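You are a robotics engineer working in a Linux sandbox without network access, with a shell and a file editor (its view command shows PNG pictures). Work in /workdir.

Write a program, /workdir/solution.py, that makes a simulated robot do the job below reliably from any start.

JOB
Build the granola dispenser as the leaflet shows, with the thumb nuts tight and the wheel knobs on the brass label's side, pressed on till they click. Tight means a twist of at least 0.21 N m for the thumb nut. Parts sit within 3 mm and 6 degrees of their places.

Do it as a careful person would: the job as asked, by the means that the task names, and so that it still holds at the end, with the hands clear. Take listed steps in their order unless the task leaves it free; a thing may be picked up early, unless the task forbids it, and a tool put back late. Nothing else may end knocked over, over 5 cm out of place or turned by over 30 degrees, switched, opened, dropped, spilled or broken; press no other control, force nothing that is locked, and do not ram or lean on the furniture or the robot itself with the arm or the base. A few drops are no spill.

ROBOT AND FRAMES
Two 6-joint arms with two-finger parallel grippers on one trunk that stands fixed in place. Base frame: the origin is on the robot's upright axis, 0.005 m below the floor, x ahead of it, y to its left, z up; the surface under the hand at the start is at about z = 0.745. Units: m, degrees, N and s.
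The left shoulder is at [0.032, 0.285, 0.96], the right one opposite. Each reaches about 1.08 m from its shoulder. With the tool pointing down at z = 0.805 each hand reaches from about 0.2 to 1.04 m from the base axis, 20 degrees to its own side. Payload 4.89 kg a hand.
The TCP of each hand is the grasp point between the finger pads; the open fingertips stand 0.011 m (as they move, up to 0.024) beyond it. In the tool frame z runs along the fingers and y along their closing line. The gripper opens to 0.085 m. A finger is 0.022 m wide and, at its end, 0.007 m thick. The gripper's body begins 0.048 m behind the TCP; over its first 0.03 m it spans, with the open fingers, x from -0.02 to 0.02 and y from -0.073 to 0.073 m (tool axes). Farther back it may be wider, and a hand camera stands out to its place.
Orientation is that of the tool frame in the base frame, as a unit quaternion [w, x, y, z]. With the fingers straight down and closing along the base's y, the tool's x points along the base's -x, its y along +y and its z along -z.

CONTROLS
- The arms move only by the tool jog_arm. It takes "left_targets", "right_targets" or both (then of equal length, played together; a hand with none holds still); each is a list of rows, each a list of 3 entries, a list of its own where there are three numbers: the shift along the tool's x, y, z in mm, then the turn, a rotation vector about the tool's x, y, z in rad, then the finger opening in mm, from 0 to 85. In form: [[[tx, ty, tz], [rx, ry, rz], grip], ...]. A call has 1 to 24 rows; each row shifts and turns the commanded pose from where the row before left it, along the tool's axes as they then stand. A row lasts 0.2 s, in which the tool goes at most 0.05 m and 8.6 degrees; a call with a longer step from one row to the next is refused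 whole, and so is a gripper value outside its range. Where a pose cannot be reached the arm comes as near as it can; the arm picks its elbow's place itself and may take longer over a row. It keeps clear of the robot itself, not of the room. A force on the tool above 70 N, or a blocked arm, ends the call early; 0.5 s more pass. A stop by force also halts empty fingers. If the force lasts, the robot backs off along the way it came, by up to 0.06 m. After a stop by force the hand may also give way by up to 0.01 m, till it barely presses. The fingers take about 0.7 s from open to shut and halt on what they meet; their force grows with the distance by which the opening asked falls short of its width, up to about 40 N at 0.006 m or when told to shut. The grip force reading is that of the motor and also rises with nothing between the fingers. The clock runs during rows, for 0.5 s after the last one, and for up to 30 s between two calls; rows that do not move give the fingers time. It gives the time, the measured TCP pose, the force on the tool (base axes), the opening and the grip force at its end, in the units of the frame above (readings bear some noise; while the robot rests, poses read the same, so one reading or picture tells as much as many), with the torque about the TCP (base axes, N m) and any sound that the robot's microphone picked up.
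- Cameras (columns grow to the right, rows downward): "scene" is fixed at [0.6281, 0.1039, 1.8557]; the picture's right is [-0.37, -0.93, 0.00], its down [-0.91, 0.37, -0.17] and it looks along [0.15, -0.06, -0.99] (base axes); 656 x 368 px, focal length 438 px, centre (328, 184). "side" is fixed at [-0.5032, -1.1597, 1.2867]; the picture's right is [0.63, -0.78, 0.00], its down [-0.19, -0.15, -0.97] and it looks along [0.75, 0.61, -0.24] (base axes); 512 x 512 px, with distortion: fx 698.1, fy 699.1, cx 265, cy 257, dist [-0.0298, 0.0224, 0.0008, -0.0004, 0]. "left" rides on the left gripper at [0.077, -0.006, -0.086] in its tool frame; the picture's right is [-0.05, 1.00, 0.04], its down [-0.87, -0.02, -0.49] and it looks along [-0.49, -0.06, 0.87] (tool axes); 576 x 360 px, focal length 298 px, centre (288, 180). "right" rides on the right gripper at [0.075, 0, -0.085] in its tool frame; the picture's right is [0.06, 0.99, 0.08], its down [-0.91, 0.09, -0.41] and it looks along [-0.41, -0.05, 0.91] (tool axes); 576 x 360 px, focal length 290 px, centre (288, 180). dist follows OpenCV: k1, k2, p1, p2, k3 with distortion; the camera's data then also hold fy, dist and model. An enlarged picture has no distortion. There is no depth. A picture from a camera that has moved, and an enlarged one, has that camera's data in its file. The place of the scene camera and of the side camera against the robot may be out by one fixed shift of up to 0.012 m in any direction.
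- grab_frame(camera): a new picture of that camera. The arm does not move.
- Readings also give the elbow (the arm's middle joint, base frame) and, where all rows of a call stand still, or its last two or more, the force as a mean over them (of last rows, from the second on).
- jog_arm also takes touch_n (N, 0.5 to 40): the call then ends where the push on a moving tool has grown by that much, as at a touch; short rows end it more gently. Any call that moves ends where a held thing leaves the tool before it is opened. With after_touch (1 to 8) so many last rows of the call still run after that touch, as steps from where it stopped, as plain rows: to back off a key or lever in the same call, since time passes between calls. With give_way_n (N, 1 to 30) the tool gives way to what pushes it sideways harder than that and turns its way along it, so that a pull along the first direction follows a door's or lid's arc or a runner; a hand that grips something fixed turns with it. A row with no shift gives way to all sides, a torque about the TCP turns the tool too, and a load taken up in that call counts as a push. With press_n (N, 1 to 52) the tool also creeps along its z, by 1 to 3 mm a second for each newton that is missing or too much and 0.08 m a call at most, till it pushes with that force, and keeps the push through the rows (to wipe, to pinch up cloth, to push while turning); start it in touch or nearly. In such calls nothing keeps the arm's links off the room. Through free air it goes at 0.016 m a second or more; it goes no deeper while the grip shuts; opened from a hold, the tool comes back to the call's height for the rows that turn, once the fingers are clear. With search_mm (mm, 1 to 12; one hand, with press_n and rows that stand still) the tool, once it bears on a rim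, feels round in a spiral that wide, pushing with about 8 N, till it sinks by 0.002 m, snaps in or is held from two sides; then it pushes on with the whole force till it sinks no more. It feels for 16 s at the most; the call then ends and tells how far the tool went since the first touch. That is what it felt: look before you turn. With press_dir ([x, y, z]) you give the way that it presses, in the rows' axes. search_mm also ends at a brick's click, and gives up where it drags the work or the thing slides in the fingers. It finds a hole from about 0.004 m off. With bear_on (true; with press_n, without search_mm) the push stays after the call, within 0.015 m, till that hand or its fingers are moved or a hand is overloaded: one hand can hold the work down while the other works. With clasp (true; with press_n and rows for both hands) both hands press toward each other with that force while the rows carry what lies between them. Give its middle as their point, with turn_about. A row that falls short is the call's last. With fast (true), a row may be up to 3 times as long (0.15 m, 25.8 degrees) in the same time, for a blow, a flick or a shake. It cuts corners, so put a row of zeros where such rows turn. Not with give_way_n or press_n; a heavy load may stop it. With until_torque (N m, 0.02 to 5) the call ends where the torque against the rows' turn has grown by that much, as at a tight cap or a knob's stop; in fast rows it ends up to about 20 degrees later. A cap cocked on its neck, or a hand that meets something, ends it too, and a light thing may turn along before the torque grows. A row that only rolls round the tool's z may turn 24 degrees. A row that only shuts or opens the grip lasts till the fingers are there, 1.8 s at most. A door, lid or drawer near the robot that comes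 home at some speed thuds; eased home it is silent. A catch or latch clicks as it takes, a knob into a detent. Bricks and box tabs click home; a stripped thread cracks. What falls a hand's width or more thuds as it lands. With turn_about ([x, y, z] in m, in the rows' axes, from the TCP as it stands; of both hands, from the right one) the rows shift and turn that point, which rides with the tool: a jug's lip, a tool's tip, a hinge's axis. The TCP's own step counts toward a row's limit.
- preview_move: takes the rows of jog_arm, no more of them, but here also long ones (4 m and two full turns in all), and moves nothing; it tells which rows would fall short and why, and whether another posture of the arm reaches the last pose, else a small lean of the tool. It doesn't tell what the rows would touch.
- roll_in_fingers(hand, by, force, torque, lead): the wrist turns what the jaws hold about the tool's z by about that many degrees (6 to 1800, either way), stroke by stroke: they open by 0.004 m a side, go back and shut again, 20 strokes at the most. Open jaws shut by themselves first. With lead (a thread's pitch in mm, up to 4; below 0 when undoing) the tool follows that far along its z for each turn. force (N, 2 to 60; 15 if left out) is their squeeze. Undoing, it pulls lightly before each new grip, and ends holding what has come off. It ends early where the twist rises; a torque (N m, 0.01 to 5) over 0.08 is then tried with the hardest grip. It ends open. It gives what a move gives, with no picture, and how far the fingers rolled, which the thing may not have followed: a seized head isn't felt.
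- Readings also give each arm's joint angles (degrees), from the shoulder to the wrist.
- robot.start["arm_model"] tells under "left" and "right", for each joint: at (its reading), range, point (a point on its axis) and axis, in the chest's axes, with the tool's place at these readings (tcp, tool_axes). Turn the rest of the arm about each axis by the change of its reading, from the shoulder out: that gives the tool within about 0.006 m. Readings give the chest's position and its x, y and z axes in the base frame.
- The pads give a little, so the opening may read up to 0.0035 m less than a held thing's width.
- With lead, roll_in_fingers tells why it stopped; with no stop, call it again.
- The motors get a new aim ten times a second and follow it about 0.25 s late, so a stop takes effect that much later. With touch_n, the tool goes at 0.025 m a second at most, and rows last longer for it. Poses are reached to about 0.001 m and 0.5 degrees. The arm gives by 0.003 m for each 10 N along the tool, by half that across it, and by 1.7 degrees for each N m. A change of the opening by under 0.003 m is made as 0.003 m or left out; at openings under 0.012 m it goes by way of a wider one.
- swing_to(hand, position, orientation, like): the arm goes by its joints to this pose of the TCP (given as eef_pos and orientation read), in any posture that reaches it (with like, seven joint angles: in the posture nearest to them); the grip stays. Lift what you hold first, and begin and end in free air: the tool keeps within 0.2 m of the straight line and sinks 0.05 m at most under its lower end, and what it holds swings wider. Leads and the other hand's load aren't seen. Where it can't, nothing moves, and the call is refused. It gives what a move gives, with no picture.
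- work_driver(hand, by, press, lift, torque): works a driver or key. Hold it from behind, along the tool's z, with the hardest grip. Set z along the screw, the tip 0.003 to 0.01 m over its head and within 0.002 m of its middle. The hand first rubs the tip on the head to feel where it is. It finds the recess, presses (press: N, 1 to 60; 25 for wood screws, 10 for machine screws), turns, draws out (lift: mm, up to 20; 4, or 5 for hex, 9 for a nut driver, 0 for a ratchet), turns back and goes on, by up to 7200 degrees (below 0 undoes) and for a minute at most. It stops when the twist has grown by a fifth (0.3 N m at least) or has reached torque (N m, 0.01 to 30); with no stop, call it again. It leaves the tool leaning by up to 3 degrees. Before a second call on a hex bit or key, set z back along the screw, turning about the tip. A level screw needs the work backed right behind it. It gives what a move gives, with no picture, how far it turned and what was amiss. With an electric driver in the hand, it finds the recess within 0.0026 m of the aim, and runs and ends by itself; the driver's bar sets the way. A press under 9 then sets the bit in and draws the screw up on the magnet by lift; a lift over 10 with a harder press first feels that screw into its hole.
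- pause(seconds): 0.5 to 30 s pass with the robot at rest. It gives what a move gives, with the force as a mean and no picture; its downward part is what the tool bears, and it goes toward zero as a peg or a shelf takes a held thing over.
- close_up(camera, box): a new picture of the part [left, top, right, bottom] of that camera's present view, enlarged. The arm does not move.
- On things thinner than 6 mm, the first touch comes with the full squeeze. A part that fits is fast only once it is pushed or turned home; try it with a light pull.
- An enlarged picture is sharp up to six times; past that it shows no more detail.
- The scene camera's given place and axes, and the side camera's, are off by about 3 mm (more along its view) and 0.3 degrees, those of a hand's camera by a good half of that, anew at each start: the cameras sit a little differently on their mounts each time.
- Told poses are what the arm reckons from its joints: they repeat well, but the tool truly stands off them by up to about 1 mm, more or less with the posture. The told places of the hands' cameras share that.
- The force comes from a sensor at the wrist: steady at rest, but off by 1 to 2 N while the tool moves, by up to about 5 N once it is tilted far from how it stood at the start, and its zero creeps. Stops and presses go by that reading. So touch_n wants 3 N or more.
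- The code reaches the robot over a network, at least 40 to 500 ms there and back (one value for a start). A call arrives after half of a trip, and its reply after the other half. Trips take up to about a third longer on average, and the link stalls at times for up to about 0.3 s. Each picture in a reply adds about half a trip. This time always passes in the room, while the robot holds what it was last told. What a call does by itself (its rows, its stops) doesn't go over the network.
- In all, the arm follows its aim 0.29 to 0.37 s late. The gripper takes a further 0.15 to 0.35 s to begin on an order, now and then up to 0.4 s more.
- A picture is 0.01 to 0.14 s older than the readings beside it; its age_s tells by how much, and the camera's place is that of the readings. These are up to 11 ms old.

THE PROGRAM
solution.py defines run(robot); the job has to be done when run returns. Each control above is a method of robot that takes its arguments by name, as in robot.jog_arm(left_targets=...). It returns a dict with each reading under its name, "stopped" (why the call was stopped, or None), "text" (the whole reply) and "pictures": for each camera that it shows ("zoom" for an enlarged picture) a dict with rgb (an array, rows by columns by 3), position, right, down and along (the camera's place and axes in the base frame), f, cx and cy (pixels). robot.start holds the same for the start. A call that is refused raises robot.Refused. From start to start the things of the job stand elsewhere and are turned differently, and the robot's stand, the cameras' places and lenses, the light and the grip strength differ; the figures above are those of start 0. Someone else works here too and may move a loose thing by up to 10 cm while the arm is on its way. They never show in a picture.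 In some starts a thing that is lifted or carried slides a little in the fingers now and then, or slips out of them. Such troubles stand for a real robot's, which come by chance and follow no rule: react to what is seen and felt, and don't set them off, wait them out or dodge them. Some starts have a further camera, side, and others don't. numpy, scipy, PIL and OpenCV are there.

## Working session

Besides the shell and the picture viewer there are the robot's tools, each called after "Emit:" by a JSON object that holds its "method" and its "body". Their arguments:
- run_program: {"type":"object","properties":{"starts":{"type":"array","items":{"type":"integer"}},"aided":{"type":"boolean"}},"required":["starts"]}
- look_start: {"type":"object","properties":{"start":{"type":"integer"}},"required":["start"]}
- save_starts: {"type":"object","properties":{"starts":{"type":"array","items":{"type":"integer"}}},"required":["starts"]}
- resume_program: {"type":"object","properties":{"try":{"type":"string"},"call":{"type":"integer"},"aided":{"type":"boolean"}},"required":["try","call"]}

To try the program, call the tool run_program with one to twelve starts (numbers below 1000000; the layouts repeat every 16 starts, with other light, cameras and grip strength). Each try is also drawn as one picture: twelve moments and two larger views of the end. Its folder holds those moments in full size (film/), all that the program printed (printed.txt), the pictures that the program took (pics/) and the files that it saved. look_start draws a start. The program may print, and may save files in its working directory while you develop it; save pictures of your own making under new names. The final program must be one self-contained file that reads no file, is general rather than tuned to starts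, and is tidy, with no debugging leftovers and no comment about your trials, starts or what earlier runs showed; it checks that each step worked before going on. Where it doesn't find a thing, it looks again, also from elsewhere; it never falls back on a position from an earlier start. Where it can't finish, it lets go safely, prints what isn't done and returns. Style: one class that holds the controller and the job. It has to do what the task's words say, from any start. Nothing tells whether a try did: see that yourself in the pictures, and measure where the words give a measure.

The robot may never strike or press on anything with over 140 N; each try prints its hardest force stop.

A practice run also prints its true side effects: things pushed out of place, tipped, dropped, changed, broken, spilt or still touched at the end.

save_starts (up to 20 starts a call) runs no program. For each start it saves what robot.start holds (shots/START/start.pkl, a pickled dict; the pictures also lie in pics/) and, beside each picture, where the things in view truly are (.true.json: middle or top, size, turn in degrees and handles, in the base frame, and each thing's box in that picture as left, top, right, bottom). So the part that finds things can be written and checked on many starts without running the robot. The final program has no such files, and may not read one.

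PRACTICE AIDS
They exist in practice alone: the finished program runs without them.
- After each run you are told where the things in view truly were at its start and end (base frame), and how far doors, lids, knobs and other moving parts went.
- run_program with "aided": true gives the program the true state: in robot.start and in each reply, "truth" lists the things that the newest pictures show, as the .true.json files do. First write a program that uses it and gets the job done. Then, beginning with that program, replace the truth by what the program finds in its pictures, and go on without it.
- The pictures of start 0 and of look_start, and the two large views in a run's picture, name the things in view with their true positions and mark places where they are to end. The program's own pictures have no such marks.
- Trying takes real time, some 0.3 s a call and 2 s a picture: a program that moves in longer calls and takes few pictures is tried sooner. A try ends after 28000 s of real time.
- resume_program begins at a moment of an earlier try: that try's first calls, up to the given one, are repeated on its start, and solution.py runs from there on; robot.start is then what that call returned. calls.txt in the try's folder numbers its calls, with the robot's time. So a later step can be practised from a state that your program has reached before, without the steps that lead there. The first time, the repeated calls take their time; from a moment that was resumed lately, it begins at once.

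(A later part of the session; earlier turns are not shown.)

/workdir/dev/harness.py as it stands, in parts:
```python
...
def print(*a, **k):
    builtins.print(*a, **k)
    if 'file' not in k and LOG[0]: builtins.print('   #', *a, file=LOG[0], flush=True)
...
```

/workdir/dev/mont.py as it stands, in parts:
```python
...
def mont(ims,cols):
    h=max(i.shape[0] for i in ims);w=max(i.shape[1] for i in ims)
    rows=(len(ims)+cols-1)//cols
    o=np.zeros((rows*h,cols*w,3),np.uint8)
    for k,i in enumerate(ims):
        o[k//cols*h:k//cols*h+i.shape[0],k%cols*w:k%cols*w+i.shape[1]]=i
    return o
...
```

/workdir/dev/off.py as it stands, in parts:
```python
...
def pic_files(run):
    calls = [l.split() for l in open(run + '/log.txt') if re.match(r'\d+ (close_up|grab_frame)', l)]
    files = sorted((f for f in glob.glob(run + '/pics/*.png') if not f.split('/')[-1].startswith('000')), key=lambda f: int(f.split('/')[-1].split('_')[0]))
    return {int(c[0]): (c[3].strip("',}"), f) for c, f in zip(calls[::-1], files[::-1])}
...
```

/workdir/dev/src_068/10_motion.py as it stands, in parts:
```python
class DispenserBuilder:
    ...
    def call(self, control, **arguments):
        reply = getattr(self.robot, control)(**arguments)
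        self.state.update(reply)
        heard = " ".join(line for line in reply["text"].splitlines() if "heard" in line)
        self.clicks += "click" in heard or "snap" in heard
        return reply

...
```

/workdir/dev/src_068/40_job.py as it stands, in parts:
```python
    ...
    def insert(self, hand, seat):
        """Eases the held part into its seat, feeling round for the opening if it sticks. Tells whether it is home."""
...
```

```bash
cd /workdir && cat src/40_job.py
```

```text
    # ------------------------------------------------------------------------------- handling

    def part(self, kind, side=0):
        """The part of that kind that sits on one side (-1 or 1) of the dispenser, or None."""
        return next((thing for thing in self.things if thing.kind == kind and thing.side in (0, side)), None)

    def loose(self, kind=None):
        return [thing for thing in self.things if kind in (None, thing.kind) and thing.side is None]

    def movable(self, *but):
        """The parts that lie about on the table."""
        return [thing for thing in self.standing(*but) if thing.side is None and thing.kind in GRIPS]

    def follow(self, move):
        """Notes that the dispenser has moved, with all that is on it."""
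        for thing in self.things:
            if thing.side is not None:
                thing.pose = move @ thing.pose

    def height(self, kind, mounted):
        return self.table + self.scale * MM * (SEATS[kind][1] if mounted and kind in SEATS else RESTING[kind])

    def seat(self, kind, side):
        """The pose that a part is to end in, from the present pose of the part that bears it, or else of the base."""
        bearer = self.part(SEATS[kind][0], side) or self.part("base")
        pose = bearer.pose @ shift(z=self.height(kind, True) - self.height(bearer.kind, True))
        if pose[:3, 1] @ self.part("base").pose[:3, 1] < 0:
            pose = pose @ turn("z", 180)
        pose = pose @ self.at({"bridge": 0, "nut": POST}.get(kind, BAY) * (side - bearer.side))
        return pose @ AXLE @ self.at(z=31) if kind == "knob" else pose

    def screens(self, thing):
        """What may hide a thing from a camera: the things near it and those in the hands."""
        near = [(one.kind, one.pose) for one in self.standing(thing) if gap(one.pose, thing.pose)[0] < 0.3]
        near += [(one.kind, self.tool(hand) @ one.in_hand) for hand, one in self.held.items()
                 if one is not None and one is not thing]
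        return [((BODIES if kind == "hopper" else DRAWINGS)[kind], self.sized(pose)) for kind, pose in near]

    def look_at(self, hand, thing, reach, swing, flips=(0,)):
        """Corrects a thing's pose by the hand's camera. Tells whether it is there."""
        view = self.snap(hand, self.around(thing.kind, thing.pose, reach + 0.004))
        below = self.height(thing.kind, thing.side is not None) - thing.pose[2, 3]
        expected = shift(z=below * (abs(below) < 3 * MM and thing.pose[2, 2] > 0.999)) @ thing.pose
        screens = self.screens(thing)
        fits = [self.locate(view, thing.kind, expected @ turn("z", flip), reach, swing, screens) for flip in flips]
        pose, share = self.clearest(view, thing.kind, fits, screens)
        note('look', thing.kind, 'moved', pp(inv(thing.pose) @ pose))
        if share > SEEN:
            thing.pose = pose
        return share > SEEN

    def confirm(self, hand, thing, reach, swing):
        """Corrects a thing's pose, or gives it up as lost. A part that bears others tells where the dispenser is."""
        before = thing.pose
        if not self.look_at(hand, thing, reach, swing, FLIPS.get(thing.kind, [0]) if thing.side is None else [0]):
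            thing.lost = True
            self.part("base").lost = thing.side is not None
            raise RuntimeError(f"the {thing.kind} isn't where it was")
        if gap(thing.pose, before)[1] > 90:
            raise RuntimeError(f"the {thing.kind} lies the other way round")
        if thing.side is not None and thing.kind in [seat[0] for seat in SEATS.values()]:
            seen = thing.pose
            self.follow(self.level(seen, 0) @ inv(self.level(before, 0)))
            thing.pose = seen

    def look_in_hand(self, hand, least=0.0):
        """Measures how far the held part has slid in the fingers. A slide shorter than the least is passed over."""
        thing = self.held[hand]
        view = self.snap(hand, self.around(thing.kind, self.tool(hand) @ thing.in_hand, 0.012))
        pose = view.tool @ thing.in_hand
        frame = view.tool @ shift(*carry(thing.in_hand, thing.hold.middle))
        slides = self.grid(frame[:3, [0, 2]].T, 0.013, MM)
        outward, upright = slides @ frame[:3, 2] > -1.5 * MM, np.linalg.norm(slides[:, :2], axis=1) < 2.5 * MM
        starts = [pose] + [self.search([view], thing.kind, [pose], slides[ways]) for ways in (outward, upright)]
        fits = [self.refine([view], thing.kind, start, (3, 0.4, 3, 0.7, 0.7, 0.7), (), frame, (1.2, 0.8, 0.5))
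                for start in starts]
        pose, share = self.clearest(view, thing.kind, fits, favour=0.25)
        note('in hand change', pp(inv(frame) @ pose @ inv(thing.in_hand) @ inv(view.tool) @ frame))
        if share < SEEN:
            raise RuntimeError(f"the {thing.kind} doesn't sit well in the fingers")
        if gap(view.tool @ thing.in_hand, pose)[0] >= least:
            thing.in_hand = inv(view.tool) @ pose

    def back_off(self, hand):
        self.slide(hand, self.aim[hand] @ shift(z=-APPROACH), 0.012, still=1)

    def pick(self, thing, grasp):
        """Shuts the fingers on a thing."""
        hand, hold = grasp.hand, grasp.hold
        thing.pose = thing.pose @ grasp.twist
        self.park(self.other(hand))
        self.opening[hand] = hold.opening
        self.travel(hand, thing.pose @ hold.pose @ shift(z=-APPROACH))
        self.confirm(hand, thing, 0.012, 8)
        goal = thing.pose @ hold.pose
        self.slide(hand, goal @ shift(z=-0.045))
        self.slide(hand, goal, 0.005, still=1, touch_n=5)
        if gap(self.tool(hand), goal)[0] < 3 * MM and self.look_at(hand, thing, 0.004, 3):
            if gap(self.tool(hand), thing.pose @ hold.pose)[0] > 1.5 * MM:
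                self.slide(hand, thing.pose @ hold.pose, 0.003, touch_n=5)
            self.set_fingers(hand, 0)
            note('width', self.width(hand), hold.width)
            widest = hold.width + (2.5 if hold.cost < MAKESHIFT else 7) * MM
            if max(hold.width - 3.5 * MM, 0.7 * MM) < self.width(hand) < widest:
                thing.in_hand, thing.hold, self.held[hand] = inv(hold.pose), hold, thing
                return
            self.set_fingers(hand, hold.opening)
        thing.lost = True
        self.slide(hand, goal @ shift(z=-APPROACH), 0.012)
        raise RuntimeError(f"the fingers missed the {thing.kind}")

    def vantage(self, hand, near, thing):
        """A pose close to a given one from which the hand's camera sees much of a thing, past what the hand holds."""
        lens, load = self.lenses[hand], self.held[hand]
        mounted = [(BODIES[one.kind], self.sized(one.pose)) for one in self.standing(thing) if one.side is not None]
        best, best_merit = near, -1.0
        for way, bearing, up in [(0, 0, 0)] + list(itertools.product((0.04, 0.08, 0.12), range(0, 360, 45), (0, 0.04))):
            pose = shift(*turn("z", heading(near[:3, 1]) + bearing)[:2, 0] * way, up) @ near
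            screens = mounted + [(finger_screen(self.width(hand)), pose)]
            if load is not None:
                screens.append((BODIES[load.kind], pose @ self.sized(load.in_hand)))
            view = SimpleNamespace(pose=pose @ self.mount[hand], f=lens["f"], centre=np.array([lens["cx"], lens["cy"]]),
                                   size=np.array(lens["rgb"].shape[1::-1]), screens=screens)
            merit = len(self.outline(view, thing.kind, self.sized(thing.pose))[0]) * (1 - 2.5 * (way + up))
            if merit > best_merit and self.free(hand, pose, 0.012):
                best, best_merit = pose, merit
        return best

    def bring(self, grasp, side):
        """Brings the held part to the mouth of its seat. Gives the seat."""
        hand, thing = grasp.hand, self.held[grasp.hand]
        bearer, depth = self.part(SEATS[thing.kind][0], side), SEATS[thing.kind][2] * self.scale * MM

        def before_seat(way):
            return self.seat(thing.kind, side) @ shift(z=depth + way) @ grasp.twist @ inv(thing.in_hand)

        self.travel(hand, self.vantage(hand, before_seat(STANDOFF), bearer))
        self.confirm(hand, bearer, 0.008, 3)
        self.look_in_hand(hand)
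        self.travel(hand, before_seat(STANDOFF))
        self.look_in_hand(hand, 2 * MM)
        self.settle(hand, before_seat(0.004), carry(self.sized(thing.in_hand), self.corners[thing.kind]), 0.7 * MM)
        return self.seat(thing.kind, side)

    def short(self, hand, seat):
        """How far the held part still is from being home."""
        return (inv(seat) @ self.tool(hand) @ self.held[hand].in_hand)[2, 3]

    def advance(self, hand, seat, way, **options):
        return self.slide(hand, shift(*-way * seat[:3, 2]) @ self.aim[hand], 0.0025 if way > 0 else 0.006, **options)

    def hook(self, hand, seat):
        """Starts a close fit by one corner: dips that corner, draws it snug, and levels the part about it.

        It takes a corner toward which the arm can lean without stretching, and an outer one for choice.
        """
        kind, ways = self.held[hand].kind, []
        length, width, outward = MOUTHS[kind]
        stages = ((1.6, 3, 4.5), (1.6, -2.8, 4.5), (-1.6, -2.8, 4.5), (-1.6, -3.5, 0), (0, -4, 0))
        for x, y in itertools.product((1, -1), repeat=2):
            corner = seat @ self.at(x * length / 2, y * width / 2, SEATS[kind][2])
            rest, out = inv(corner @ shift(z=0.004)) @ self.aim[hand], outward * MM * np.array([x, y])
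            stops = [corner @ nudge([*aside * out, height * MM, -y * dip / width, x * dip / length, 0]) @ rest
                     for aside, height, dip in stages]
            joints, outer = arm_joints(hand, stops[0]), x * (inv(self.part("base").pose) @ seat)[0, 3] > 0
            ways.append((stops, 0 if joints is None else min(joints[2], 32) + 3 * outer))
        (stops, _), before = best_of(ways), self.aim[hand]
        self.slide(hand, stops[0], still=1)
        way = [pose for a, b in zip(stops, stops[1:]) for pose in self.line(a, b, 0.002, 2) + [b]]
        if self.jog(hand, way, touch_n=8)["stopped"]:
            self.settle(hand, before)

    def insert(self, hand, seat):
        """Eases the held part into its seat, feeling round for the opening if it sticks. Tells whether it is home."""
        home = min(0.4 * SEATS[self.held[hand].kind][2], 2.5) * MM
        way = (-self.tool(hand)[:3, :3].T @ seat[:3, 2]).tolist()
        note('at mouth', pp(inv(seat) @ self.tool(hand) @ self.held[hand].in_hand))
        if self.held[hand].kind in MOUTHS:
            self.hook(hand, seat)
            note('after hook', pp(inv(seat) @ self.tool(hand) @ self.held[hand].in_hand))
        self.advance(hand, seat, self.short(hand, seat) + 0.005, touch_n=6)
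        note('after descent', pp(inv(seat) @ self.tool(hand) @ self.held[hand].in_hand))
        if self.short(hand, seat) > home:
            self.jog(hand, [], still=5 + int(self.short(hand, seat) / 0.003), press_n=7, press_dir=way)
            note('after press', pp(inv(seat) @ self.tool(hand) @ self.held[hand].in_hand))
        if self.short(hand, seat) > home:
            self.jog(hand, [], still=3, press_n=8, press_dir=way, search_mm=3)
            note('after search', pp(inv(seat) @ self.tool(hand) @ self.held[hand].in_hand))
        return -4 * MM < self.short(hand, seat) < home

    def work_down(self, hand, seat):
        """Lowers the held bridge over its studs. Tells whether it is home.

        Where it sticks, the hand yields to what pushes it sideways and moves it to and fro under a light push.
        """
        way, unloaded = -self.tool(hand)[:3, :3].T @ seat[:3, 2], self.wrench(hand)
        note('at mouth', pp(inv(seat) @ self.tool(hand) @ self.held[hand].in_hand))
        self.advance(hand, seat, self.short(hand, seat) + 0.005, touch_n=4)
        note('after descent', pp(inv(seat) @ self.tool(hand) @ self.held[hand].in_hand))
        for reach, bearing in itertools.product((2, 3, 4), (90, 0, 45, 135)):
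            if self.short(hand, seat) < 2 * MM:
                break
            push = self.wrench(hand) - unloaded
            eased = shift(*0.3 * MM * push[:2]) @ self.aim[hand] @ nudge([0, 0, 0, *-0.03 * push[5] * way])
            swing = np.outer(np.sin(np.linspace(0, 2 * np.pi, 21)), (seat @ turn("z", bearing))[:3, 0] * reach * MM)
            self.jog(hand, [shift(*aside) @ eased for aside in swing], still=2, press_n=5, press_dir=way.tolist())
            note('after wiggle', pp(inv(seat) @ self.tool(hand) @ self.held[hand].in_hand))
        return abs(self.short(hand, seat)) < 3 * MM

    def thread(self, hand, seat, entered, push=0):
        """Feels for the pin that the held part goes over, with light touches. Tells whether it has gone over it.

        A push (N) after each touch takes the part past the pin's chamfer.
        """
        before = self.aim[hand]
        for aside, bearing in [(0, 0)] + [(1.3, bearing) for bearing in (90, 270, 30, 210, 150, 330)]:
            self.settle(hand, shift(*(seat @ turn("z", bearing))[:3, 0] * aside * MM) @ before)
            touched = self.advance(hand, seat, self.short(hand, seat) + 0.006, touch_n=4)["stopped"]
            if touched and push:
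                self.jog(hand, [], still=6, press_n=push)
            note('thread', aside, bearing, pp(inv(seat) @ self.tool(hand) @ self.held[hand].in_hand))
            if self.short(hand, seat) < entered:
                self.advance(hand, seat, -0.001)
                return bool(touched)
            self.advance(hand, seat, -0.005)
        return False

    def slip_on(self, hand, seat):
        """Pushes the held knob over its axle as far as it goes lightly. Tells whether it is on."""
        return self.thread(hand, seat, 3.5 * MM)

    def screw_on(self, hand, seat):
        """Turns the held nut down its stud till it is tight. Tells whether it is; one that jams is taken off."""
        if not self.thread(hand, seat, 10.5 * MM, push=5):
            return False
        rolled = 0
        while rolled < RUN_DOWN[1]:
            reply = self.roll(hand, 1800, lead=PITCH, torque=TORQUE)
            rolled += abs(reply["fingers rolled"])
            note('rolled', self.short(hand, seat), int(rolled))
            if "torque asked" in reply["text"] and rolled > RUN_DOWN[0]:
                return True
            if reply["stopped"]:
                break
        for _ in range(4):
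            if self.roll(hand, -1800, lead=-PITCH, torque=2 * TORQUE)["stopped"]:
                break
        self.set_fingers(hand, 0)
        return False

    def roll(self, hand, degrees, **options):
        reply = self.call("roll_in_fingers", hand=hand, by=degrees, **options)
        self.aim[hand], self.opening[hand] = self.tool(hand), self.width(hand)
        return reply

    def release(self, hand, pose):
        """Leaves the held part at the pose that it rests in."""
        thing, self.held[hand] = self.held[hand], None
        thing.pose = pose
        self.set_fingers(hand, thing.hold.opening)
        self.back_off(hand)

    def set_down(self, hand, pose):
        """Sets the held part on the table."""
        goal = pose @ inv(self.held[hand].in_hand)
        self.travel(hand, self.raised(hand, goal, STANDOFF))
        way = self.line(self.aim[hand], goal, 0.0025) + self.line(goal, shift(z=-0.015) @ goal, 0.0025)
        self.jog(hand, way, touch_n=4)
        self.release(hand, pose)

    def put_in(self, grasp, side):
        """Puts the held part into its seat, and sees that it stays there."""
        hand, thing = grasp.hand, self.held[grasp.hand]
        join = {"bridge": self.work_down, "nut": self.screw_on, "knob": self.slip_on}.get(thing.kind, self.insert)
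        for _ in range(2):
            seat = self.bring(grasp, side)
            if join(hand, seat):
                break
            self.advance(hand, seat, self.short(hand, seat) - SEATS[thing.kind][2] * MM - STANDOFF)
        else:
            raise RuntimeError(f"the {thing.kind} doesn't go in")
        thing.side = side
        self.release(hand, seat @ grasp.twist)
        if thing.kind != "knob":  # a knob is proved by its click
            self.confirm(hand, thing, 0.006, 3)
        note('result', pp(inv(seat) @ thing.pose))

    # -------------------------------------------------------------------------------- the job
    # Each step tells whether it is finished; it is begun anew till it is.

    def move_over(self, plans):
        """Moves a thing on the table by the best of some plans. Tells whether there was one."""
        for plan in self.cheapest(plans, 1):
            note('move over', plan.thing.kind, round(plan.cost, 2), plan.take.hand, 'tilt', plan.take.hold.tilt)
            turned_over = self.toppled(plan.thing)
            self.pick(plan.thing, plan.take)
            self.set_down(plan.take.hand, plan.leave.pose @ plan.leave.twist)
            plan.thing.lost = turned_over and not self.examine(plan.thing)
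            return True
        return False

    def fetch_from_behind(self, kind):
        """Fetches forward the parts that those of a kind would bar the way to, once they are in their places."""
        coming = [SimpleNamespace(kind=kind, pose=self.seat(kind, side)) for side in (-1, 1)]
        fixed = self.standing(*self.movable())
        for thing in self.movable() * 2:  # the second round takes those that the first has cleared the way to
            others = self.standing(thing)
            barred = not self.reachable(thing, others + coming) and (
                self.reachable(thing, others) or not self.reachable(thing, fixed + coming))
            if barred and not self.move_over(self.detours(thing)):
                self.move_over(self.clearings([thing]))
        return True

    def add(self, kind, side):
        """Adds a part to the dispenser, or first makes a move on the table that helps toward that."""
        if self.part(kind, side) is None:
            seat = self.seat(kind, side)
            plan = self.plan(self.loose(kind), seat)
            if plan.leave.pose is seat:
                self.pick(plan.thing, plan.take)
                self.put_in(plan.leave, side)
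            else:
                self.move_over([plan])
        return self.part(kind, side) is not None

    def make_way(self):
        """Moves aside the parts that keep the dispenser from being drawn within reach."""
        if self.strain(self.part("base").pose) < BEARABLE or self.plan_draw(self.loose()).strain < BEARABLE:
            return True
        way = [SimpleNamespace(kind="base", pose=pose) for pose in self.plan_draw(self.loose("leaflet")).way]
        barring = (thing for thing in self.movable() if self.leeway(thing, thing.pose, way) < 0.012)
        return not any(self.move_over(self.detours(thing, reserved=way)) for thing in barring)

    def draw_near(self):
        """Slides the dispenser by its bridge plate to where both nuts and both knobs can be reached."""
        base, bridge = self.part("base"), self.part("bridge")
        plan = self.plan_draw(self.loose()) if self.strain(base.pose) > BEARABLE else None
        if plan is None or plan.strain > self.strain(base.pose) - MM:
            return True
        take, hand = plan.take, plan.take.hand
        goal = plan.move @ bridge.pose @ take.twist @ take.hold.pose
        note('draw', pp(inv(base.pose) @ plan.move @ base.pose), self.strain(base.pose), plan.strain, take.hold.tilt)
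        self.pick(bridge, take)
        before, self.held[hand] = self.tool(hand), None
        goal[2, 3] = before[2, 3]
        self.jog(hand, self.line(self.aim[hand], goal, 0.005, 2), still=1, touch_n=25)
        # Easing back takes the bridge off its studs, so that the play of the parts on it doesn't add up to one side.
        self.settle(hand, shift(*-MM * unit((goal - before)[:3, 3])) @ self.tool(hand), tries=12)
        self.follow(self.level(self.tool(hand) @ inv(before) @ base.pose, base.pose[2, 3]) @ inv(base.pose))
        self.set_fingers(hand, take.hold.opening)
        self.back_off(hand)
        self.confirm(hand, base, 0.008, 3)
        return self.strain(base.pose) < plan.strain + BEARABLE

    @staticmethod
    def level(pose, height):
        """A pose set upright, at a height."""
        return shift(*pose[:2, 3], height) @ turn("z", heading(pose[:3, 1]) - 90)

    def squeeze(self, side):
        """Presses a knob on between the fingers of one hand: one on its face, the other on the axle's far end."""
        knob = self.part("knob", side)
        things = self.standing(knob, self.part("wheel", side))

        def astride(stance, aside=0.0, back=0.0):
            return self.seat("wheel", side) @ self.at(y=aside - 13.5) @ stance @ shift(z=-0.006 - back)

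        def cost(hand, stance):
            return self.parked(hand) + self.effort(hand, astride(stance), WIDE_OPEN, things)

        stances = [turn("y", tilt) @ DOWN @ turn("z", flip) for tilt in TILTS for flip in (0, 180)]
        hand, stance = min(itertools.product(HANDS, stances), key=lambda choice: cost(*choice))
        self.park(self.other(hand))
        self.opening[hand] = WIDE_OPEN
        self.travel(hand, astride(stance, -4, APPROACH))
        self.confirm(hand, self.part("chute", side), 0.008, 3)
        self.settle(hand, astride(stance, -4, 0.045))
        # The open fingers barely span both, so they pass the knob's rim first and then feel their way past the axle.
        blocked = self.slide(hand, astride(stance, -4, 0.012), 0.004, touch_n=4)["stopped"]
        for aside in () if blocked else (0, 1, -1, 2):
            self.slide(hand, astride(stance, aside, 0.012), 0.002)
            self.settle(hand, astride(stance, aside, 0.012))
            if not self.slide(hand, astride(stance, aside), 0.003, touch_n=4)["stopped"]:
                self.opening[hand] = 0.055
                self.jog(hand, [], still=5)
                note('squeeze', self.width(hand), 0.081 * self.scale, self.clicks, aside)
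                if self.width(hand) < 0.075 * self.scale:
                    knob.side, knob.lost = None, True
                self.jog(hand, [astride(stance, -1.1)], still=1)  # leaves the wheel in the middle of the chute
                self.set_fingers(hand, WIDE_OPEN)
                break
        self.slide(hand, self.aim[hand] @ shift(z=-0.012), 0.004)
        self.slide(hand, astride(stance, -2, 0.016), 0.002)
        self.back_off(hand)

    def fit_knob(self, kind, side):
        """Adds a knob and squeezes it till it clicks."""
        if self.part(kind, side) is None:
            self.clicks = 0
        if self.add(kind, side) and not self.clicks:
            self.squeeze(side)
        return self.clicks > 0 and self.part(kind, side) is not None

    def empty_hands(self):
        """Puts what a hand still holds back where it was taken, or else at a free place."""
        for hand, thing in self.held.items():
            if thing is not None:
                poses = [thing.pose] + self.spots(thing, next(self.rests(thing.kind)), 360)
                self.set_down(hand, next((pose for pose in poses if self.effort(
                    hand, pose @ inv(thing.in_hand), thing.hold.opening, self.standing()) < np.inf), thing.pose))
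                thing.lost = True

    def attempt(self, step, *arguments):
        """Does a step, and tells whether it is done.

        After a mishap it empties the hands, looks for what is lost and begins anew, unless the same keeps happening.
        """
        troubles = []
        for _ in range(14):
            try:
                self.empty_hands()
                self.find_lost()
                if step(*arguments):
                    return True
            except self.mishaps as trouble:
                troubles.append(str(trouble))
                if troubles.count(str(trouble)) > 3:
                    break
                print(f"Trying again: {trouble}.")
        return False

    def clear_off(self):
        """Lets go of everything and takes both arms away from the work."""
        for step in (self.empty_hands, lambda: self.park("left"), lambda: self.park("right")):
            try:
                step()
            except self.mishaps as trouble:
                print(f"Not clear of the work: {trouble}.")

    def steps(self):
        """The leaflet's steps in their order, each with its name, method and arguments."""
        far = 1 if self.part("base").pose[0, 0] > 0 else -1

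        def pair(kind, method=self.add):
            return [(f"first {kind}", method, kind, far), (f"second {kind}", method, kind, -far)]

        def ready(kind):
            return f"making ready for the {kind}", self.fetch_from_behind, kind

        return [*pair("dish"),
                ready("bridge"), ("bridge", self.add, "bridge", 0),
                ("making way for the base", self.make_way), ("drawing the base near", self.draw_near),
                *pair("nut"),
                ready("chute"), *pair("chute"),
                *pair("wheel"),
                *pair("knob", self.fit_knob),
                ready("hopper"), *pair("hopper"),
                *pair("lid")]

    def build(self):
        left = [("the whole job, as the parts or the label weren't found",)]
        if self.attempt(self.survey) and self.attempt(self.read_label):
            left = self.steps()
            while left and self.attempt(*left[0][1:]):
                del left[0]
        self.clear_off()
        print("Not done: " + ", ".join(step[0] for step in left) + "." if left else "The dispenser is built.")
```

View /workdir/runs/068_start177/film.png

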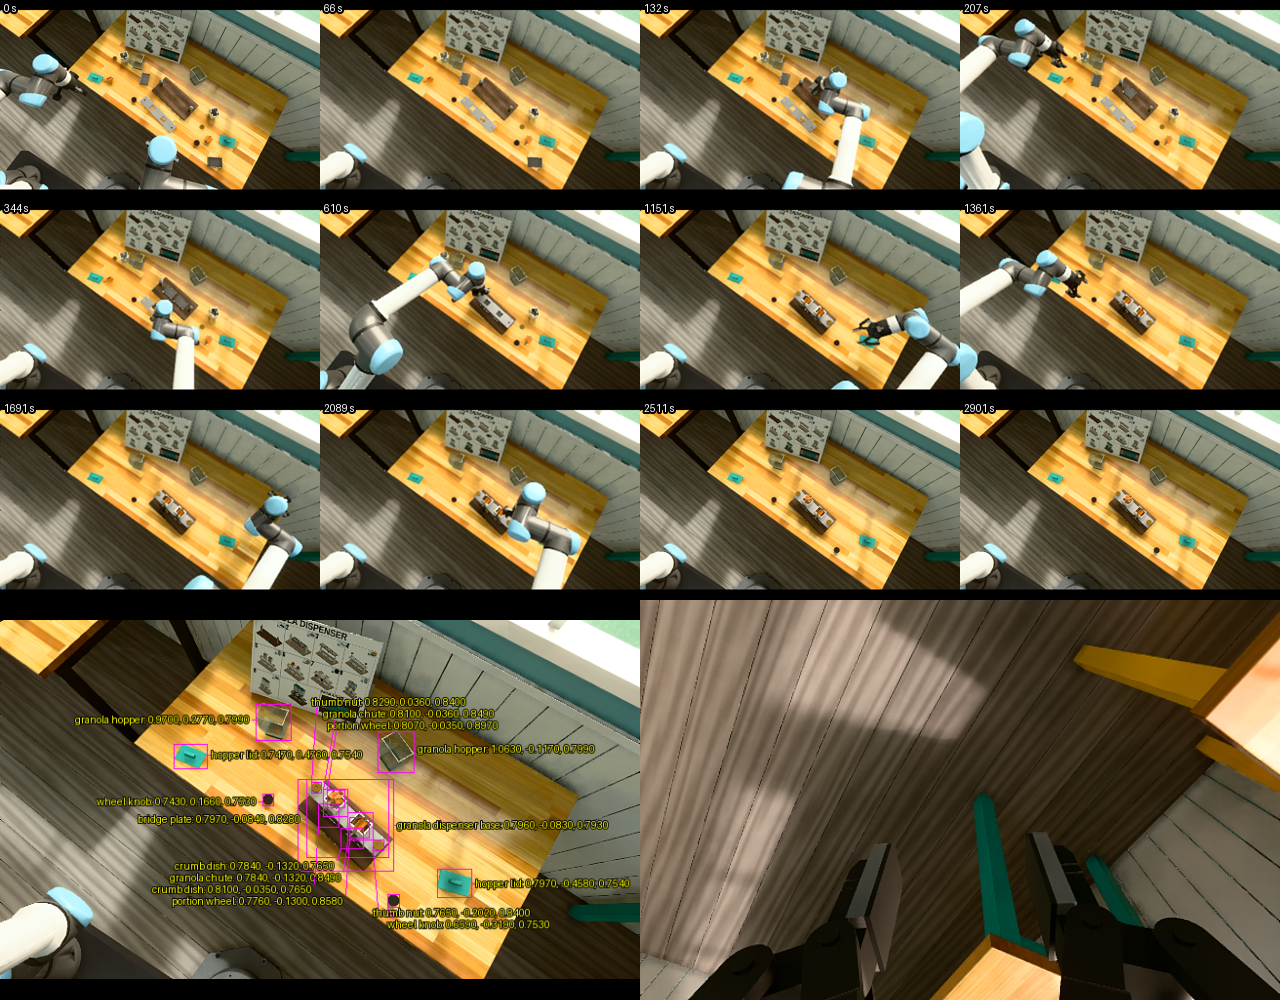

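```bash
cd /workdir && wc -l runs/068_start177/calls.txt && ls runs/068_start177/pics | wc -l && ls runs/068_start177/pics | head -400 | tr '\n' ' ' | cut -c1-3000; echo; head -5 runs/068_start177/calls.txt | cut -c1-300; cat dev/mk.sh dev/full.py dev/final.sh
```

```text
1029 runs/068_start177/calls.txt
776
000_left.json 000_left.png 000_right.json 000_right.png 000_scene.json 000_scene.png 000_side.json 000_side.png 001_zoom.json 001_zoom.png 005_zoom.json 005_zoom.png 009_scene.json 009_scene.png 010_zoom.json 010_zoom.png 011_zoom.json 011_zoom.png 012_zoom.json 012_zoom.png 013_zoom.json 013_zoom.png 014_zoom.json 014_zoom.png 015_zoom.json 015_zoom.png 016_zoom.json 016_zoom.png 017_zoom.json 017_zoom.png 018_zoom.json 018_zoom.png 019_zoom.json 019_zoom.png 020_zoom.json 020_zoom.png 021_zoom.json 021_zoom.png 022_zoom.json 022_zoom.png 024_zoom.json 024_zoom.png 029_zoom.json 029_zoom.png 033_zoom.json 033_zoom.png 036_zoom.json 036_zoom.png 041_scene.json 041_scene.png 042_zoom.json 042_zoom.png 043_zoom.json 043_zoom.png 044_zoom.json 044_zoom.png 045_zoom.json 045_zoom.png 046_zoom.json 046_zoom.png 047_zoom.json 047_zoom.png 048_zoom.json 048_zoom.png 049_zoom.json 049_zoom.png 050_zoom.json 050_zoom.png 051_zoom.json 051_zoom.png 052_zoom.json 052_zoom.png 053_zoom.json 053_zoom.png 054_zoom.json 054_zoom.png 056_zoom.json 056_zoom.png 061_zoom.json 061_zoom.png 062_zoom.json 062_zoom.png 071_zoom.json 071_zoom.png 075_zoom.json 075_zoom.png 080_right.json 080_right.png 081_zoom.json 081_zoom.png 083_zoom.json 083_zoom.png 091_zoom.json 091_zoom.png 1000_zoom.json 1000_zoom.png 1009_zoom.json 1009_zoom.png 100_zoom.json 100_zoom.png 1010_zoom.json 1010_zoom.png 1013_zoom.json 1013_zoom.png 1029_scene.json 1029_scene.png 1030_zoom.json 1030_zoom.png 1031_zoom.json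 1031_zoom.png 1032_zoom.json 1032_zoom.png 1033_zoom.json 1033_zoom.png 1034_zoom.json 1034_zoom.png 1035_zoom.json 1035_zoom.png 1036_zoom.json 1036_zoom.png 1037_zoom.json 1037_zoom.png 1038_zoom.json 1038_zoom.png 1039_zoom.json 1039_zoom.png 1040_zoom.json 1040_zoom.png 1041_zoom.json 1041_zoom.png 1042_zoom.json 1042_zoom.png 1043_zoom.json 1043_zoom.png 1046_zoom.json 1046_zoom.png 1048_zoom.json 1048_zoom.png 104_zoom.json 104_zoom.png 1050_zoom.json 1050_zoom.png 1052_zoom.json 1052_zoom.png 1055_zoom.json 1055_zoom.png 1060_zoom.json 1060_zoom.png 1061_zoom.json 1061_zoom.png 1064_zoom.json 1064_zoom.png 1072_zoom.json 1072_zoom.png 1073_zoom.json 1073_zoom.png 1076_zoom.json 1076_zoom.png 110_scene.json 110_scene.png 111_zoom.json 111_zoom.png 112_zoom.json 112_zoom.png 113_zoom.json 113_zoom.png 114_zoom.json 114_zoom.png 115_zoom.json 115_zoom.png 116_zoom.json 116_zoom.png 117_zoom.json 117_zoom.png 118_zoom.json 118_zoom.png 119_zoom.json 119_zoom.png 120_zoom.json 120_zoom.png 121_zoom.json 121_zoom.png 122_zoom.json 122_zoom.png 123_zoom.json 123_zoom.png 124_zoom.json 124_zoom.png 129_zoom.json 129_zoom.png 131_zoom.json 131_zoom.png 134_zoom.json 134_zoom.png 137_zoom.json 137_zoom.png 140_zoom.json 140_zoom.png 156_zoom.json 156_zoom.png 159_zoom.json 159_zoom.png 163_right.json 163_right.png 164_zoom.json 164_zoom.png 167_zoom.json 167_zoom.png 174_zoom.json 174_zoom.png 178_zoom.json 178_zoom.png 182_right.json 182_right.png 186_right.json 186_right.png 187_

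1 0.3 s close_up
2 4.7 s jog_arm
3 6.2 s jog_arm
4 6.5 s close_up
5 11.8 s jog_arm
#!/bin/bash
# usage: mk.sh script.py [checkpoint]
cd /workdir; cat src/*.py dev/harness.py > solution.py
if [ -n "$2" ]; then echo "STATE='$(cat $2)'" >> solution.py; else echo "STATE=None" >> solution.py; fi
cat $1 >> solution.py; python3 -m py_compile solution.py
class Full(Dev):
    def attempt(self, step, *a):
        ok = super().attempt(step, *a)
        note('STEP', step.__name__, a, ok, self.state['time_s'], 'cpu', round(time.process_time()))
        self.checkpoint(f'{step.__name__} {a}')
        return ok
def run(robot):
    d = Full(robot, STATE)
    if STATE:
        d.survey = d.read_label = lambda: True
        d.survey.__name__ = 'skip'
    d.build()
#!/bin/bash
cd /workdir; out=${1:-solution.py}
cat src/*.py | grep -v '^ *note(' > $out
printf '\n\ndef run(robot):\n    DispenserBuilder(robot).build()\n' >> $out
python3 -m py_compile $out && wc $out
```

```bash
cd /workdir && cat dev/pics.py dev/mont.py; cat runs/068_start177/pics/500_zoom.json 2>/dev/null | head -40; awk '$2>900 && $2<1420' runs/068_start177/calls.txt | awk '{printf "%s:%s:%s ", $1,$2,$4}' | cut -c1-6000
```

```text
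"""pics.py run out cols call... : montage of the pictures taken by these calls"""
exec(open('/workdir/dev/off.py').read())
run='/workdir/runs/'+sys.argv[1]; pf=pic_files(run); ims=[]
for a in sys.argv[4:]:
    lo,hi=map(int,(a.split('-')*2)[:2])
    for n in sorted(pf):
        if lo<=n<=hi:
            im=cv2.imread(pf[n][1]); cv2.putText(im,f'{n} {pf[n][0]}',(3,14),0,0.5,(0,255,255),1); ims.append(im)
cv2.imwrite(sys.argv[2],mont(ims,int(sys.argv[3])))
import cv2,numpy as np,sys
def mont(ims,cols):
    h=max(i.shape[0] for i in ims);w=max(i.shape[1] for i in ims)
    rows=(len(ims)+cols-1)//cols
    o=np.zeros((rows*h,cols*w,3),np.uint8)
    for k,i in enumerate(ims):
        o[k//cols*h:k//cols*h+i.shape[0],k%cols*w:k%cols*w+i.shape[1]]=i
    return o
if __name__=='__main__':
    out=sys.argv[1];cols=int(sys.argv[2])
    ims=[]
    for f in sys.argv[3:]:
        i=cv2.imread(f); cv2.putText(i,f[-28:],(3,12),0,0.4,(0,255,255),1); ims.append(i)
    cv2.imwrite(out,mont(ims,cols))
248:925.8:roll_in_fingers 249:927.1:jog_arm 250:929.7:jog_arm 251:929.9:close_up 252:934.2:jog_arm 253:936.0:jog_arm 254:936.3:close_up 255:938.2:jog_arm 256:941.1:jog_arm 257:941.4:close_up 258:944.1:jog_arm 259:947.7:jog_arm 260:949.2:jog_arm 261:949.5:close_up 262:950.2:close_up 263:953.5:jog_arm 264:953.7:close_up 265:955.7:jog_arm 266:957.0:jog_arm 267:958.3:jog_arm 268:959.7:jog_arm 269:963.3:jog_arm 270:964.6:pause 271:966.3:jog_arm 272:968.8:jog_arm 273:969.1:close_up 274:975.6:jog_arm 275:978.5:jog_arm 276:980.0:jog_arm 277:987.1:jog_arm 278:988.4:jog_arm 279:991.5:jog_arm 280:991.9:close_up 281:993.7:jog_arm 282:996.6:jog_arm 283:996.9:close_up 284:999.8:jog_arm 285:1005.4:jog_arm 286:1008.0:jog_arm 287:1008.2:close_up 288:1009.0:close_up 289:1013.7:jog_arm 290:1014.0:close_up 291:1016.0:jog_arm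 292:1017.3:jog_arm 293:1018.6:jog_arm 294:1020.0:jog_arm 295:1021.8:jog_arm 296:1023.1:pause 297:1026.2:jog_arm 298:1030.8:jog_arm 299:1032.1:pause 300:1033.8:jog_arm 301:1036.3:jog_arm 302:1036.6:close_up 303:1044.5:jog_arm 304:1048.0:jog_arm 305:1048.3:close_up 306:1052.5:jog_arm 307:1052.8:close_up 308:1054.8:jog_arm 309:1057.8:jog_arm 310:1058.0:close_up 311:1060.8:jog_arm 312:1064.5:jog_arm 313:1066.0:jog_arm 314:1066.3:close_up 315:1066.9:close_up 316:1071.6:jog_arm 317:1071.9:close_up 318:1073.8:jog_arm 319:1079.6:jog_arm 320:1080.9:pause 321:1082.6:jog_arm 322:1085.2:jog_arm 323:1085.4:close_up 324:1093.2:jog_arm 325:1096.6:jog_arm 326:1098.1:jog_arm 327:1103.7:jog_arm 328:1107.2:jog_arm 329:1107.5:close_up 330:1109.7:jog_arm 331:1112.8:jog_arm 332:1113.1:close_up 333:1115.7:jog_arm 334:1120.6:jog_arm 335:1122.1:jog_arm 336:1122.4:close_up 337:1123.0:close_up 338:1126.2:jog_arm 339:1126.5:close_up 340:1128.4:jog_arm 341:1129.7:jog_arm 342:1135.5:jog_arm 343:1136.8:pause 344:1138.5:jog_arm 345:1141.0:jog_arm 346:1141.3:close_up 347:1150.9:jog_arm 348:1157.8:jog_arm 349:1158.1:close_up 350:1159.9:jog_arm 351:1162.8:jog_arm 352:1163.1:close_up 353:1165.0:jog_arm 354:1172.0:jog_arm 355:1177.3:jog_arm 356:1177.6:close_up 357:1178.2:close_up 358:1180.5:jog_arm 359:1182.1:jog_arm 360:1182.3:close_up 361:1184.2:jog_arm 362:1185.6:jog_arm 363:1186.9:jog_arm 364:1188.4:jog_arm 365:1190.6:jog_arm 366:1191.8:pause 367:1193.0:jog_arm 368:1194.5:jog_arm 369:1195.8:jog_arm 370:1197.1:jog_arm 371:1198.5:jog_arm 372:1200.7:jog_arm 373:1202.0:pause 374:1203.1:jog_arm 375:1204.6:jog_arm 376:1206.8:jog_arm 377:1208.1:pause 378:1209.2:jog_arm 379:1210.8:jog_arm 380:1213.0:jog_arm 381:1214.2:pause 382:1215.4:jog_arm 383:1216.9:jog_arm 384:1219.1:jog_arm 385:1220.4:pause 386:1221.5:jog_arm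 387:1223.0:jog_arm 388:1224.4:jog_arm 389:1225.7:jog_arm 390:1227.0:jog_arm 391:1229.2:jog_arm 392:1230.5:pause 393:1231.6:jog_arm 394:1233.2:jog_arm 395:1235.5:jog_arm 396:1236.8:pause 397:1237.9:jog_arm 398:1239.6:jog_arm 399:1242.1:jog_arm 400:1247.1:jog_arm 401:1247.3:close_up 402:1249.6:jog_arm 403:1252.3:jog_arm 404:1253.6:jog_arm 405:1255.2:jog_arm 406:1256.5:jog_arm 407:1257.8:jog_arm 408:1259.1:jog_arm 409:1260.8:jog_arm 410:1263.4:jog_arm 411:1264.7:jog_arm 412:1267.0:jog_arm 413:1268.6:jog_arm 414:1270.3:jog_arm 415:1272.8:jog_arm 416:1278.6:jog_arm 417:1281.5:jog_arm 418:1283.0:jog_arm 419:1283.3:grab_frame 420:1283.7:close_up 421:1284.2:close_up 422:1284.6:close_up 423:1285.0:close_up 424:1285.4:close_up 425:1285.8:close_up 426:1286.2:close_up 427:1286.7:close_up 428:1287.1:close_up 429:1287.5:close_up 430:1287.9:close_up 431:1288.3:close_up 432:1288.7:close_up 433:1289.2:close_up 434:1298.2:jog_arm 435:1299.6:jog_arm 436:1301.1:jog_arm 437:1301.4:close_up 438:1305.4:jog_arm 439:1305.7:close_up 440:1309.8:jog_arm 441:1310.0:close_up 442:1331.0:jog_arm 443:1332.5:jog_arm 444:1338.4:jog_arm 445:1339.9:jog_arm 446:1340.2:close_up 447:1344.5:jog_arm 448:1344.8:close_up 449:1348.5:jog_arm 450:1348.8:close_up 451:1360.6:jog_arm 452:1360.9:close_up 453:1365.2:jog_arm 454:1365.5:close_up 455:1369.3:jog_arm 456:1369.6:close_up 457:1381.2:jog_arm 458:1382.9:jog_arm 459:1384.4:jog_arm 460:1391.1:jog_arm 461:1394.0:jog_arm 462:1396.4:jog_arm 463:1396.7:close_up 464:1400.4:jog_arm 465:1400.7:close_up 466:1404.3:jog_arm 467:1404.6:close_up 468:1416.9:jog_arm 469:1419.2:jog_arm 
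```

```bash
cd /workdir && python3 dev/pics.py 068_start177 /tmp/a.png 4 305-346 && python3 -c "
import cv2; i=cv2.imread('/tmp/a.png'); print(i.shape); cv2.imwrite('/tmp/a.png', cv2.resize(i,None,fx=0.8,fy=0.8,interpolation=cv2.INTER_AREA))"
```

```text
Traceback (most recent call last):
  File "/workdir/dev/pics.py", line 3, in <module>
    run='/workdir/runs/'+sys.argv[1]; pf=pic_files(run); ims=[]
                                         ~~~~~~~~~^^^^^
  File "<string>", line 13, in pic_files
FileNotFoundError: [Errno 2] No such file or directory: '/workdir/runs/068_start177/log.txt'
```

View /tmp/a.png

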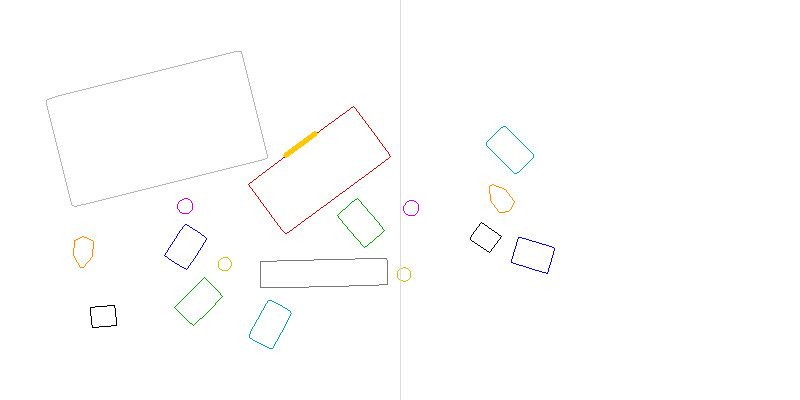

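```bash
cd /workdir && cat > dev/pics2.py <<'E'
"""pics2.py run out cols scale call... : montage of the pictures of a clean run, by the numbers in calls.txt"""
import sys,glob,os,cv2,numpy as np
sys.path.insert(0,'/workdir/dev'); from mont import mont
run='/workdir/runs/'+sys.argv[1]
calls=[l.split() for l in open(run+'/calls.txt')]
calls=[(int(c[0]),c[1]) for c in calls if len(c)>3 and c[3] in('close_up','grab_frame')]
files=sorted([f for f in glob.glob(run+'/pics/*.png') if not os.path.basename(f).startswith('000_')],key=lambda f:int(os.path.basename(f).split('_')[0]))
print(len(calls),len(files))
ims=[]
for a in sys.argv[5:]:
    lo,hi=map(int,(a.split('-')*2)[:2])
    for (n,t),f in zip(calls,files):
        if lo<=n<=hi:
            im=cv2.imread(f); s=float(sys.argv[4])/max(im.shape[:2]); im=cv2.resize(im,None,fx=s,fy=s,interpolation=cv2.INTER_AREA)
            cv2.putText(im,f'{n} {t} {os.path.basename(f)}',(3,14),0,0.5,(0,255,255),1); ims.append(im)
cv2.imwrite(sys.argv[2],mont(ims,int(sys.argv[3])))
E
python3 dev/pics2.py 068_start177 /tmp/w177.png 4 420 305-346
```

```text
384 384
```

View /tmp/w177.png

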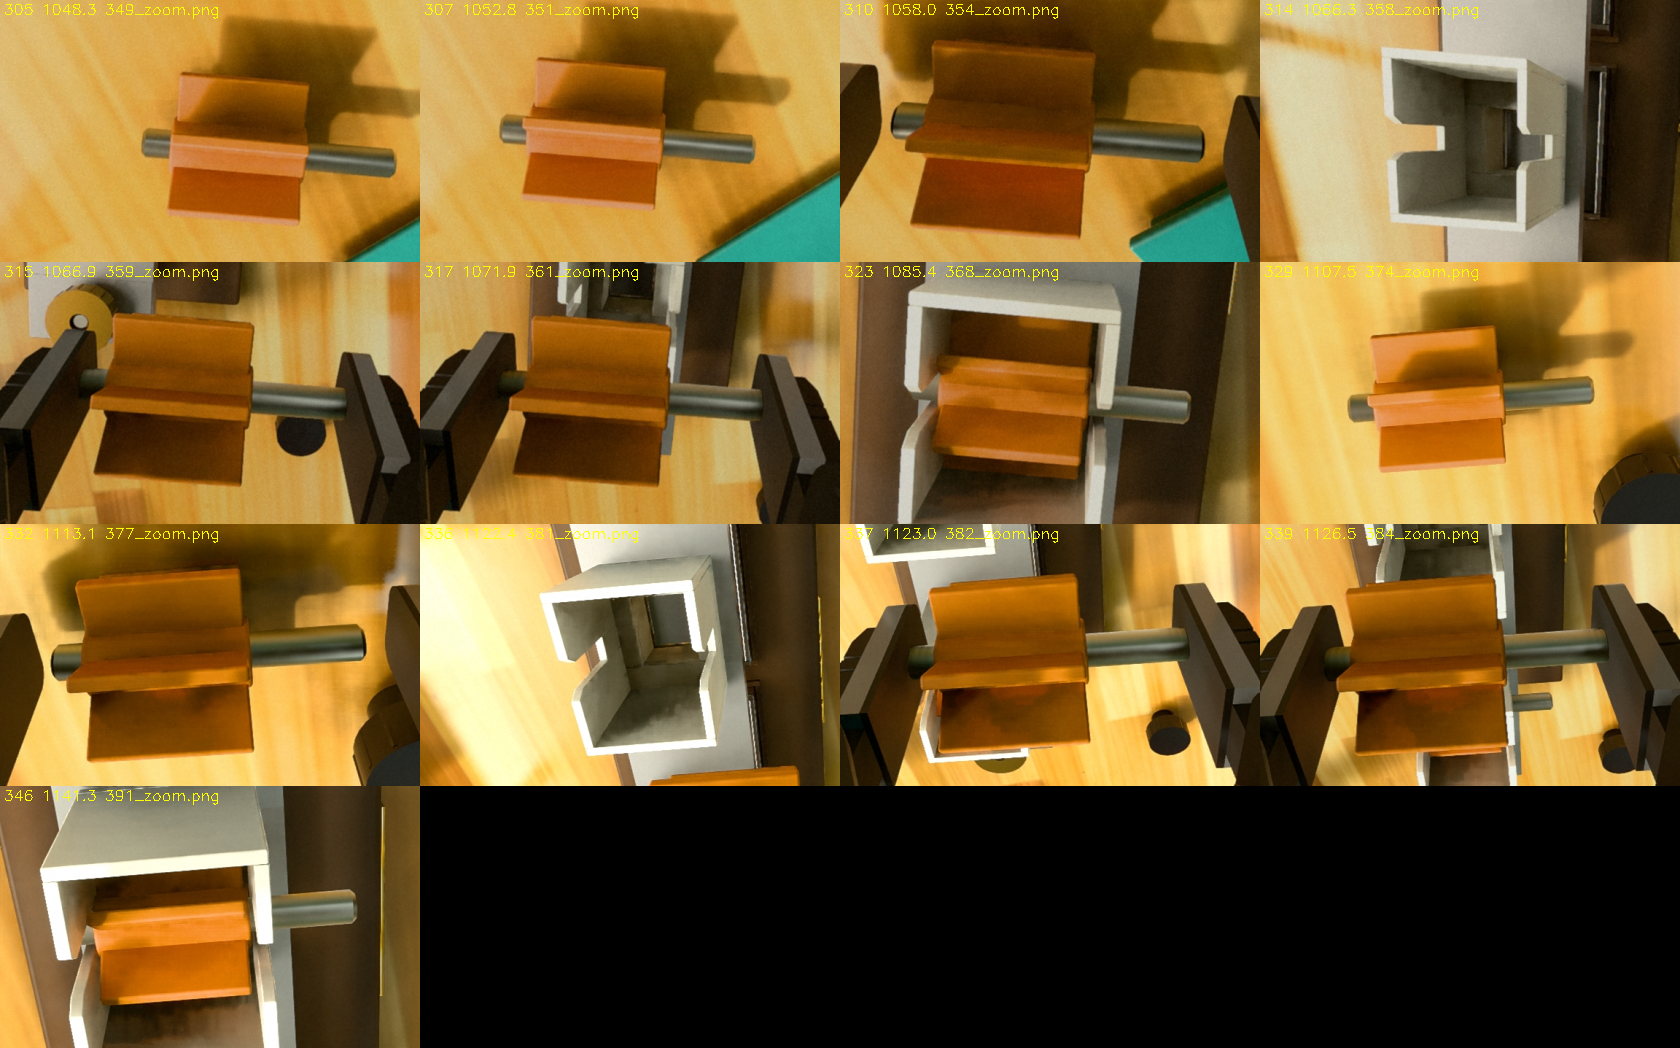

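```bash
cd /workdir && python3 dev/pics2.py 068_start177 /tmp/w177b.png 3 560 349-402
```

```text
384 384
```

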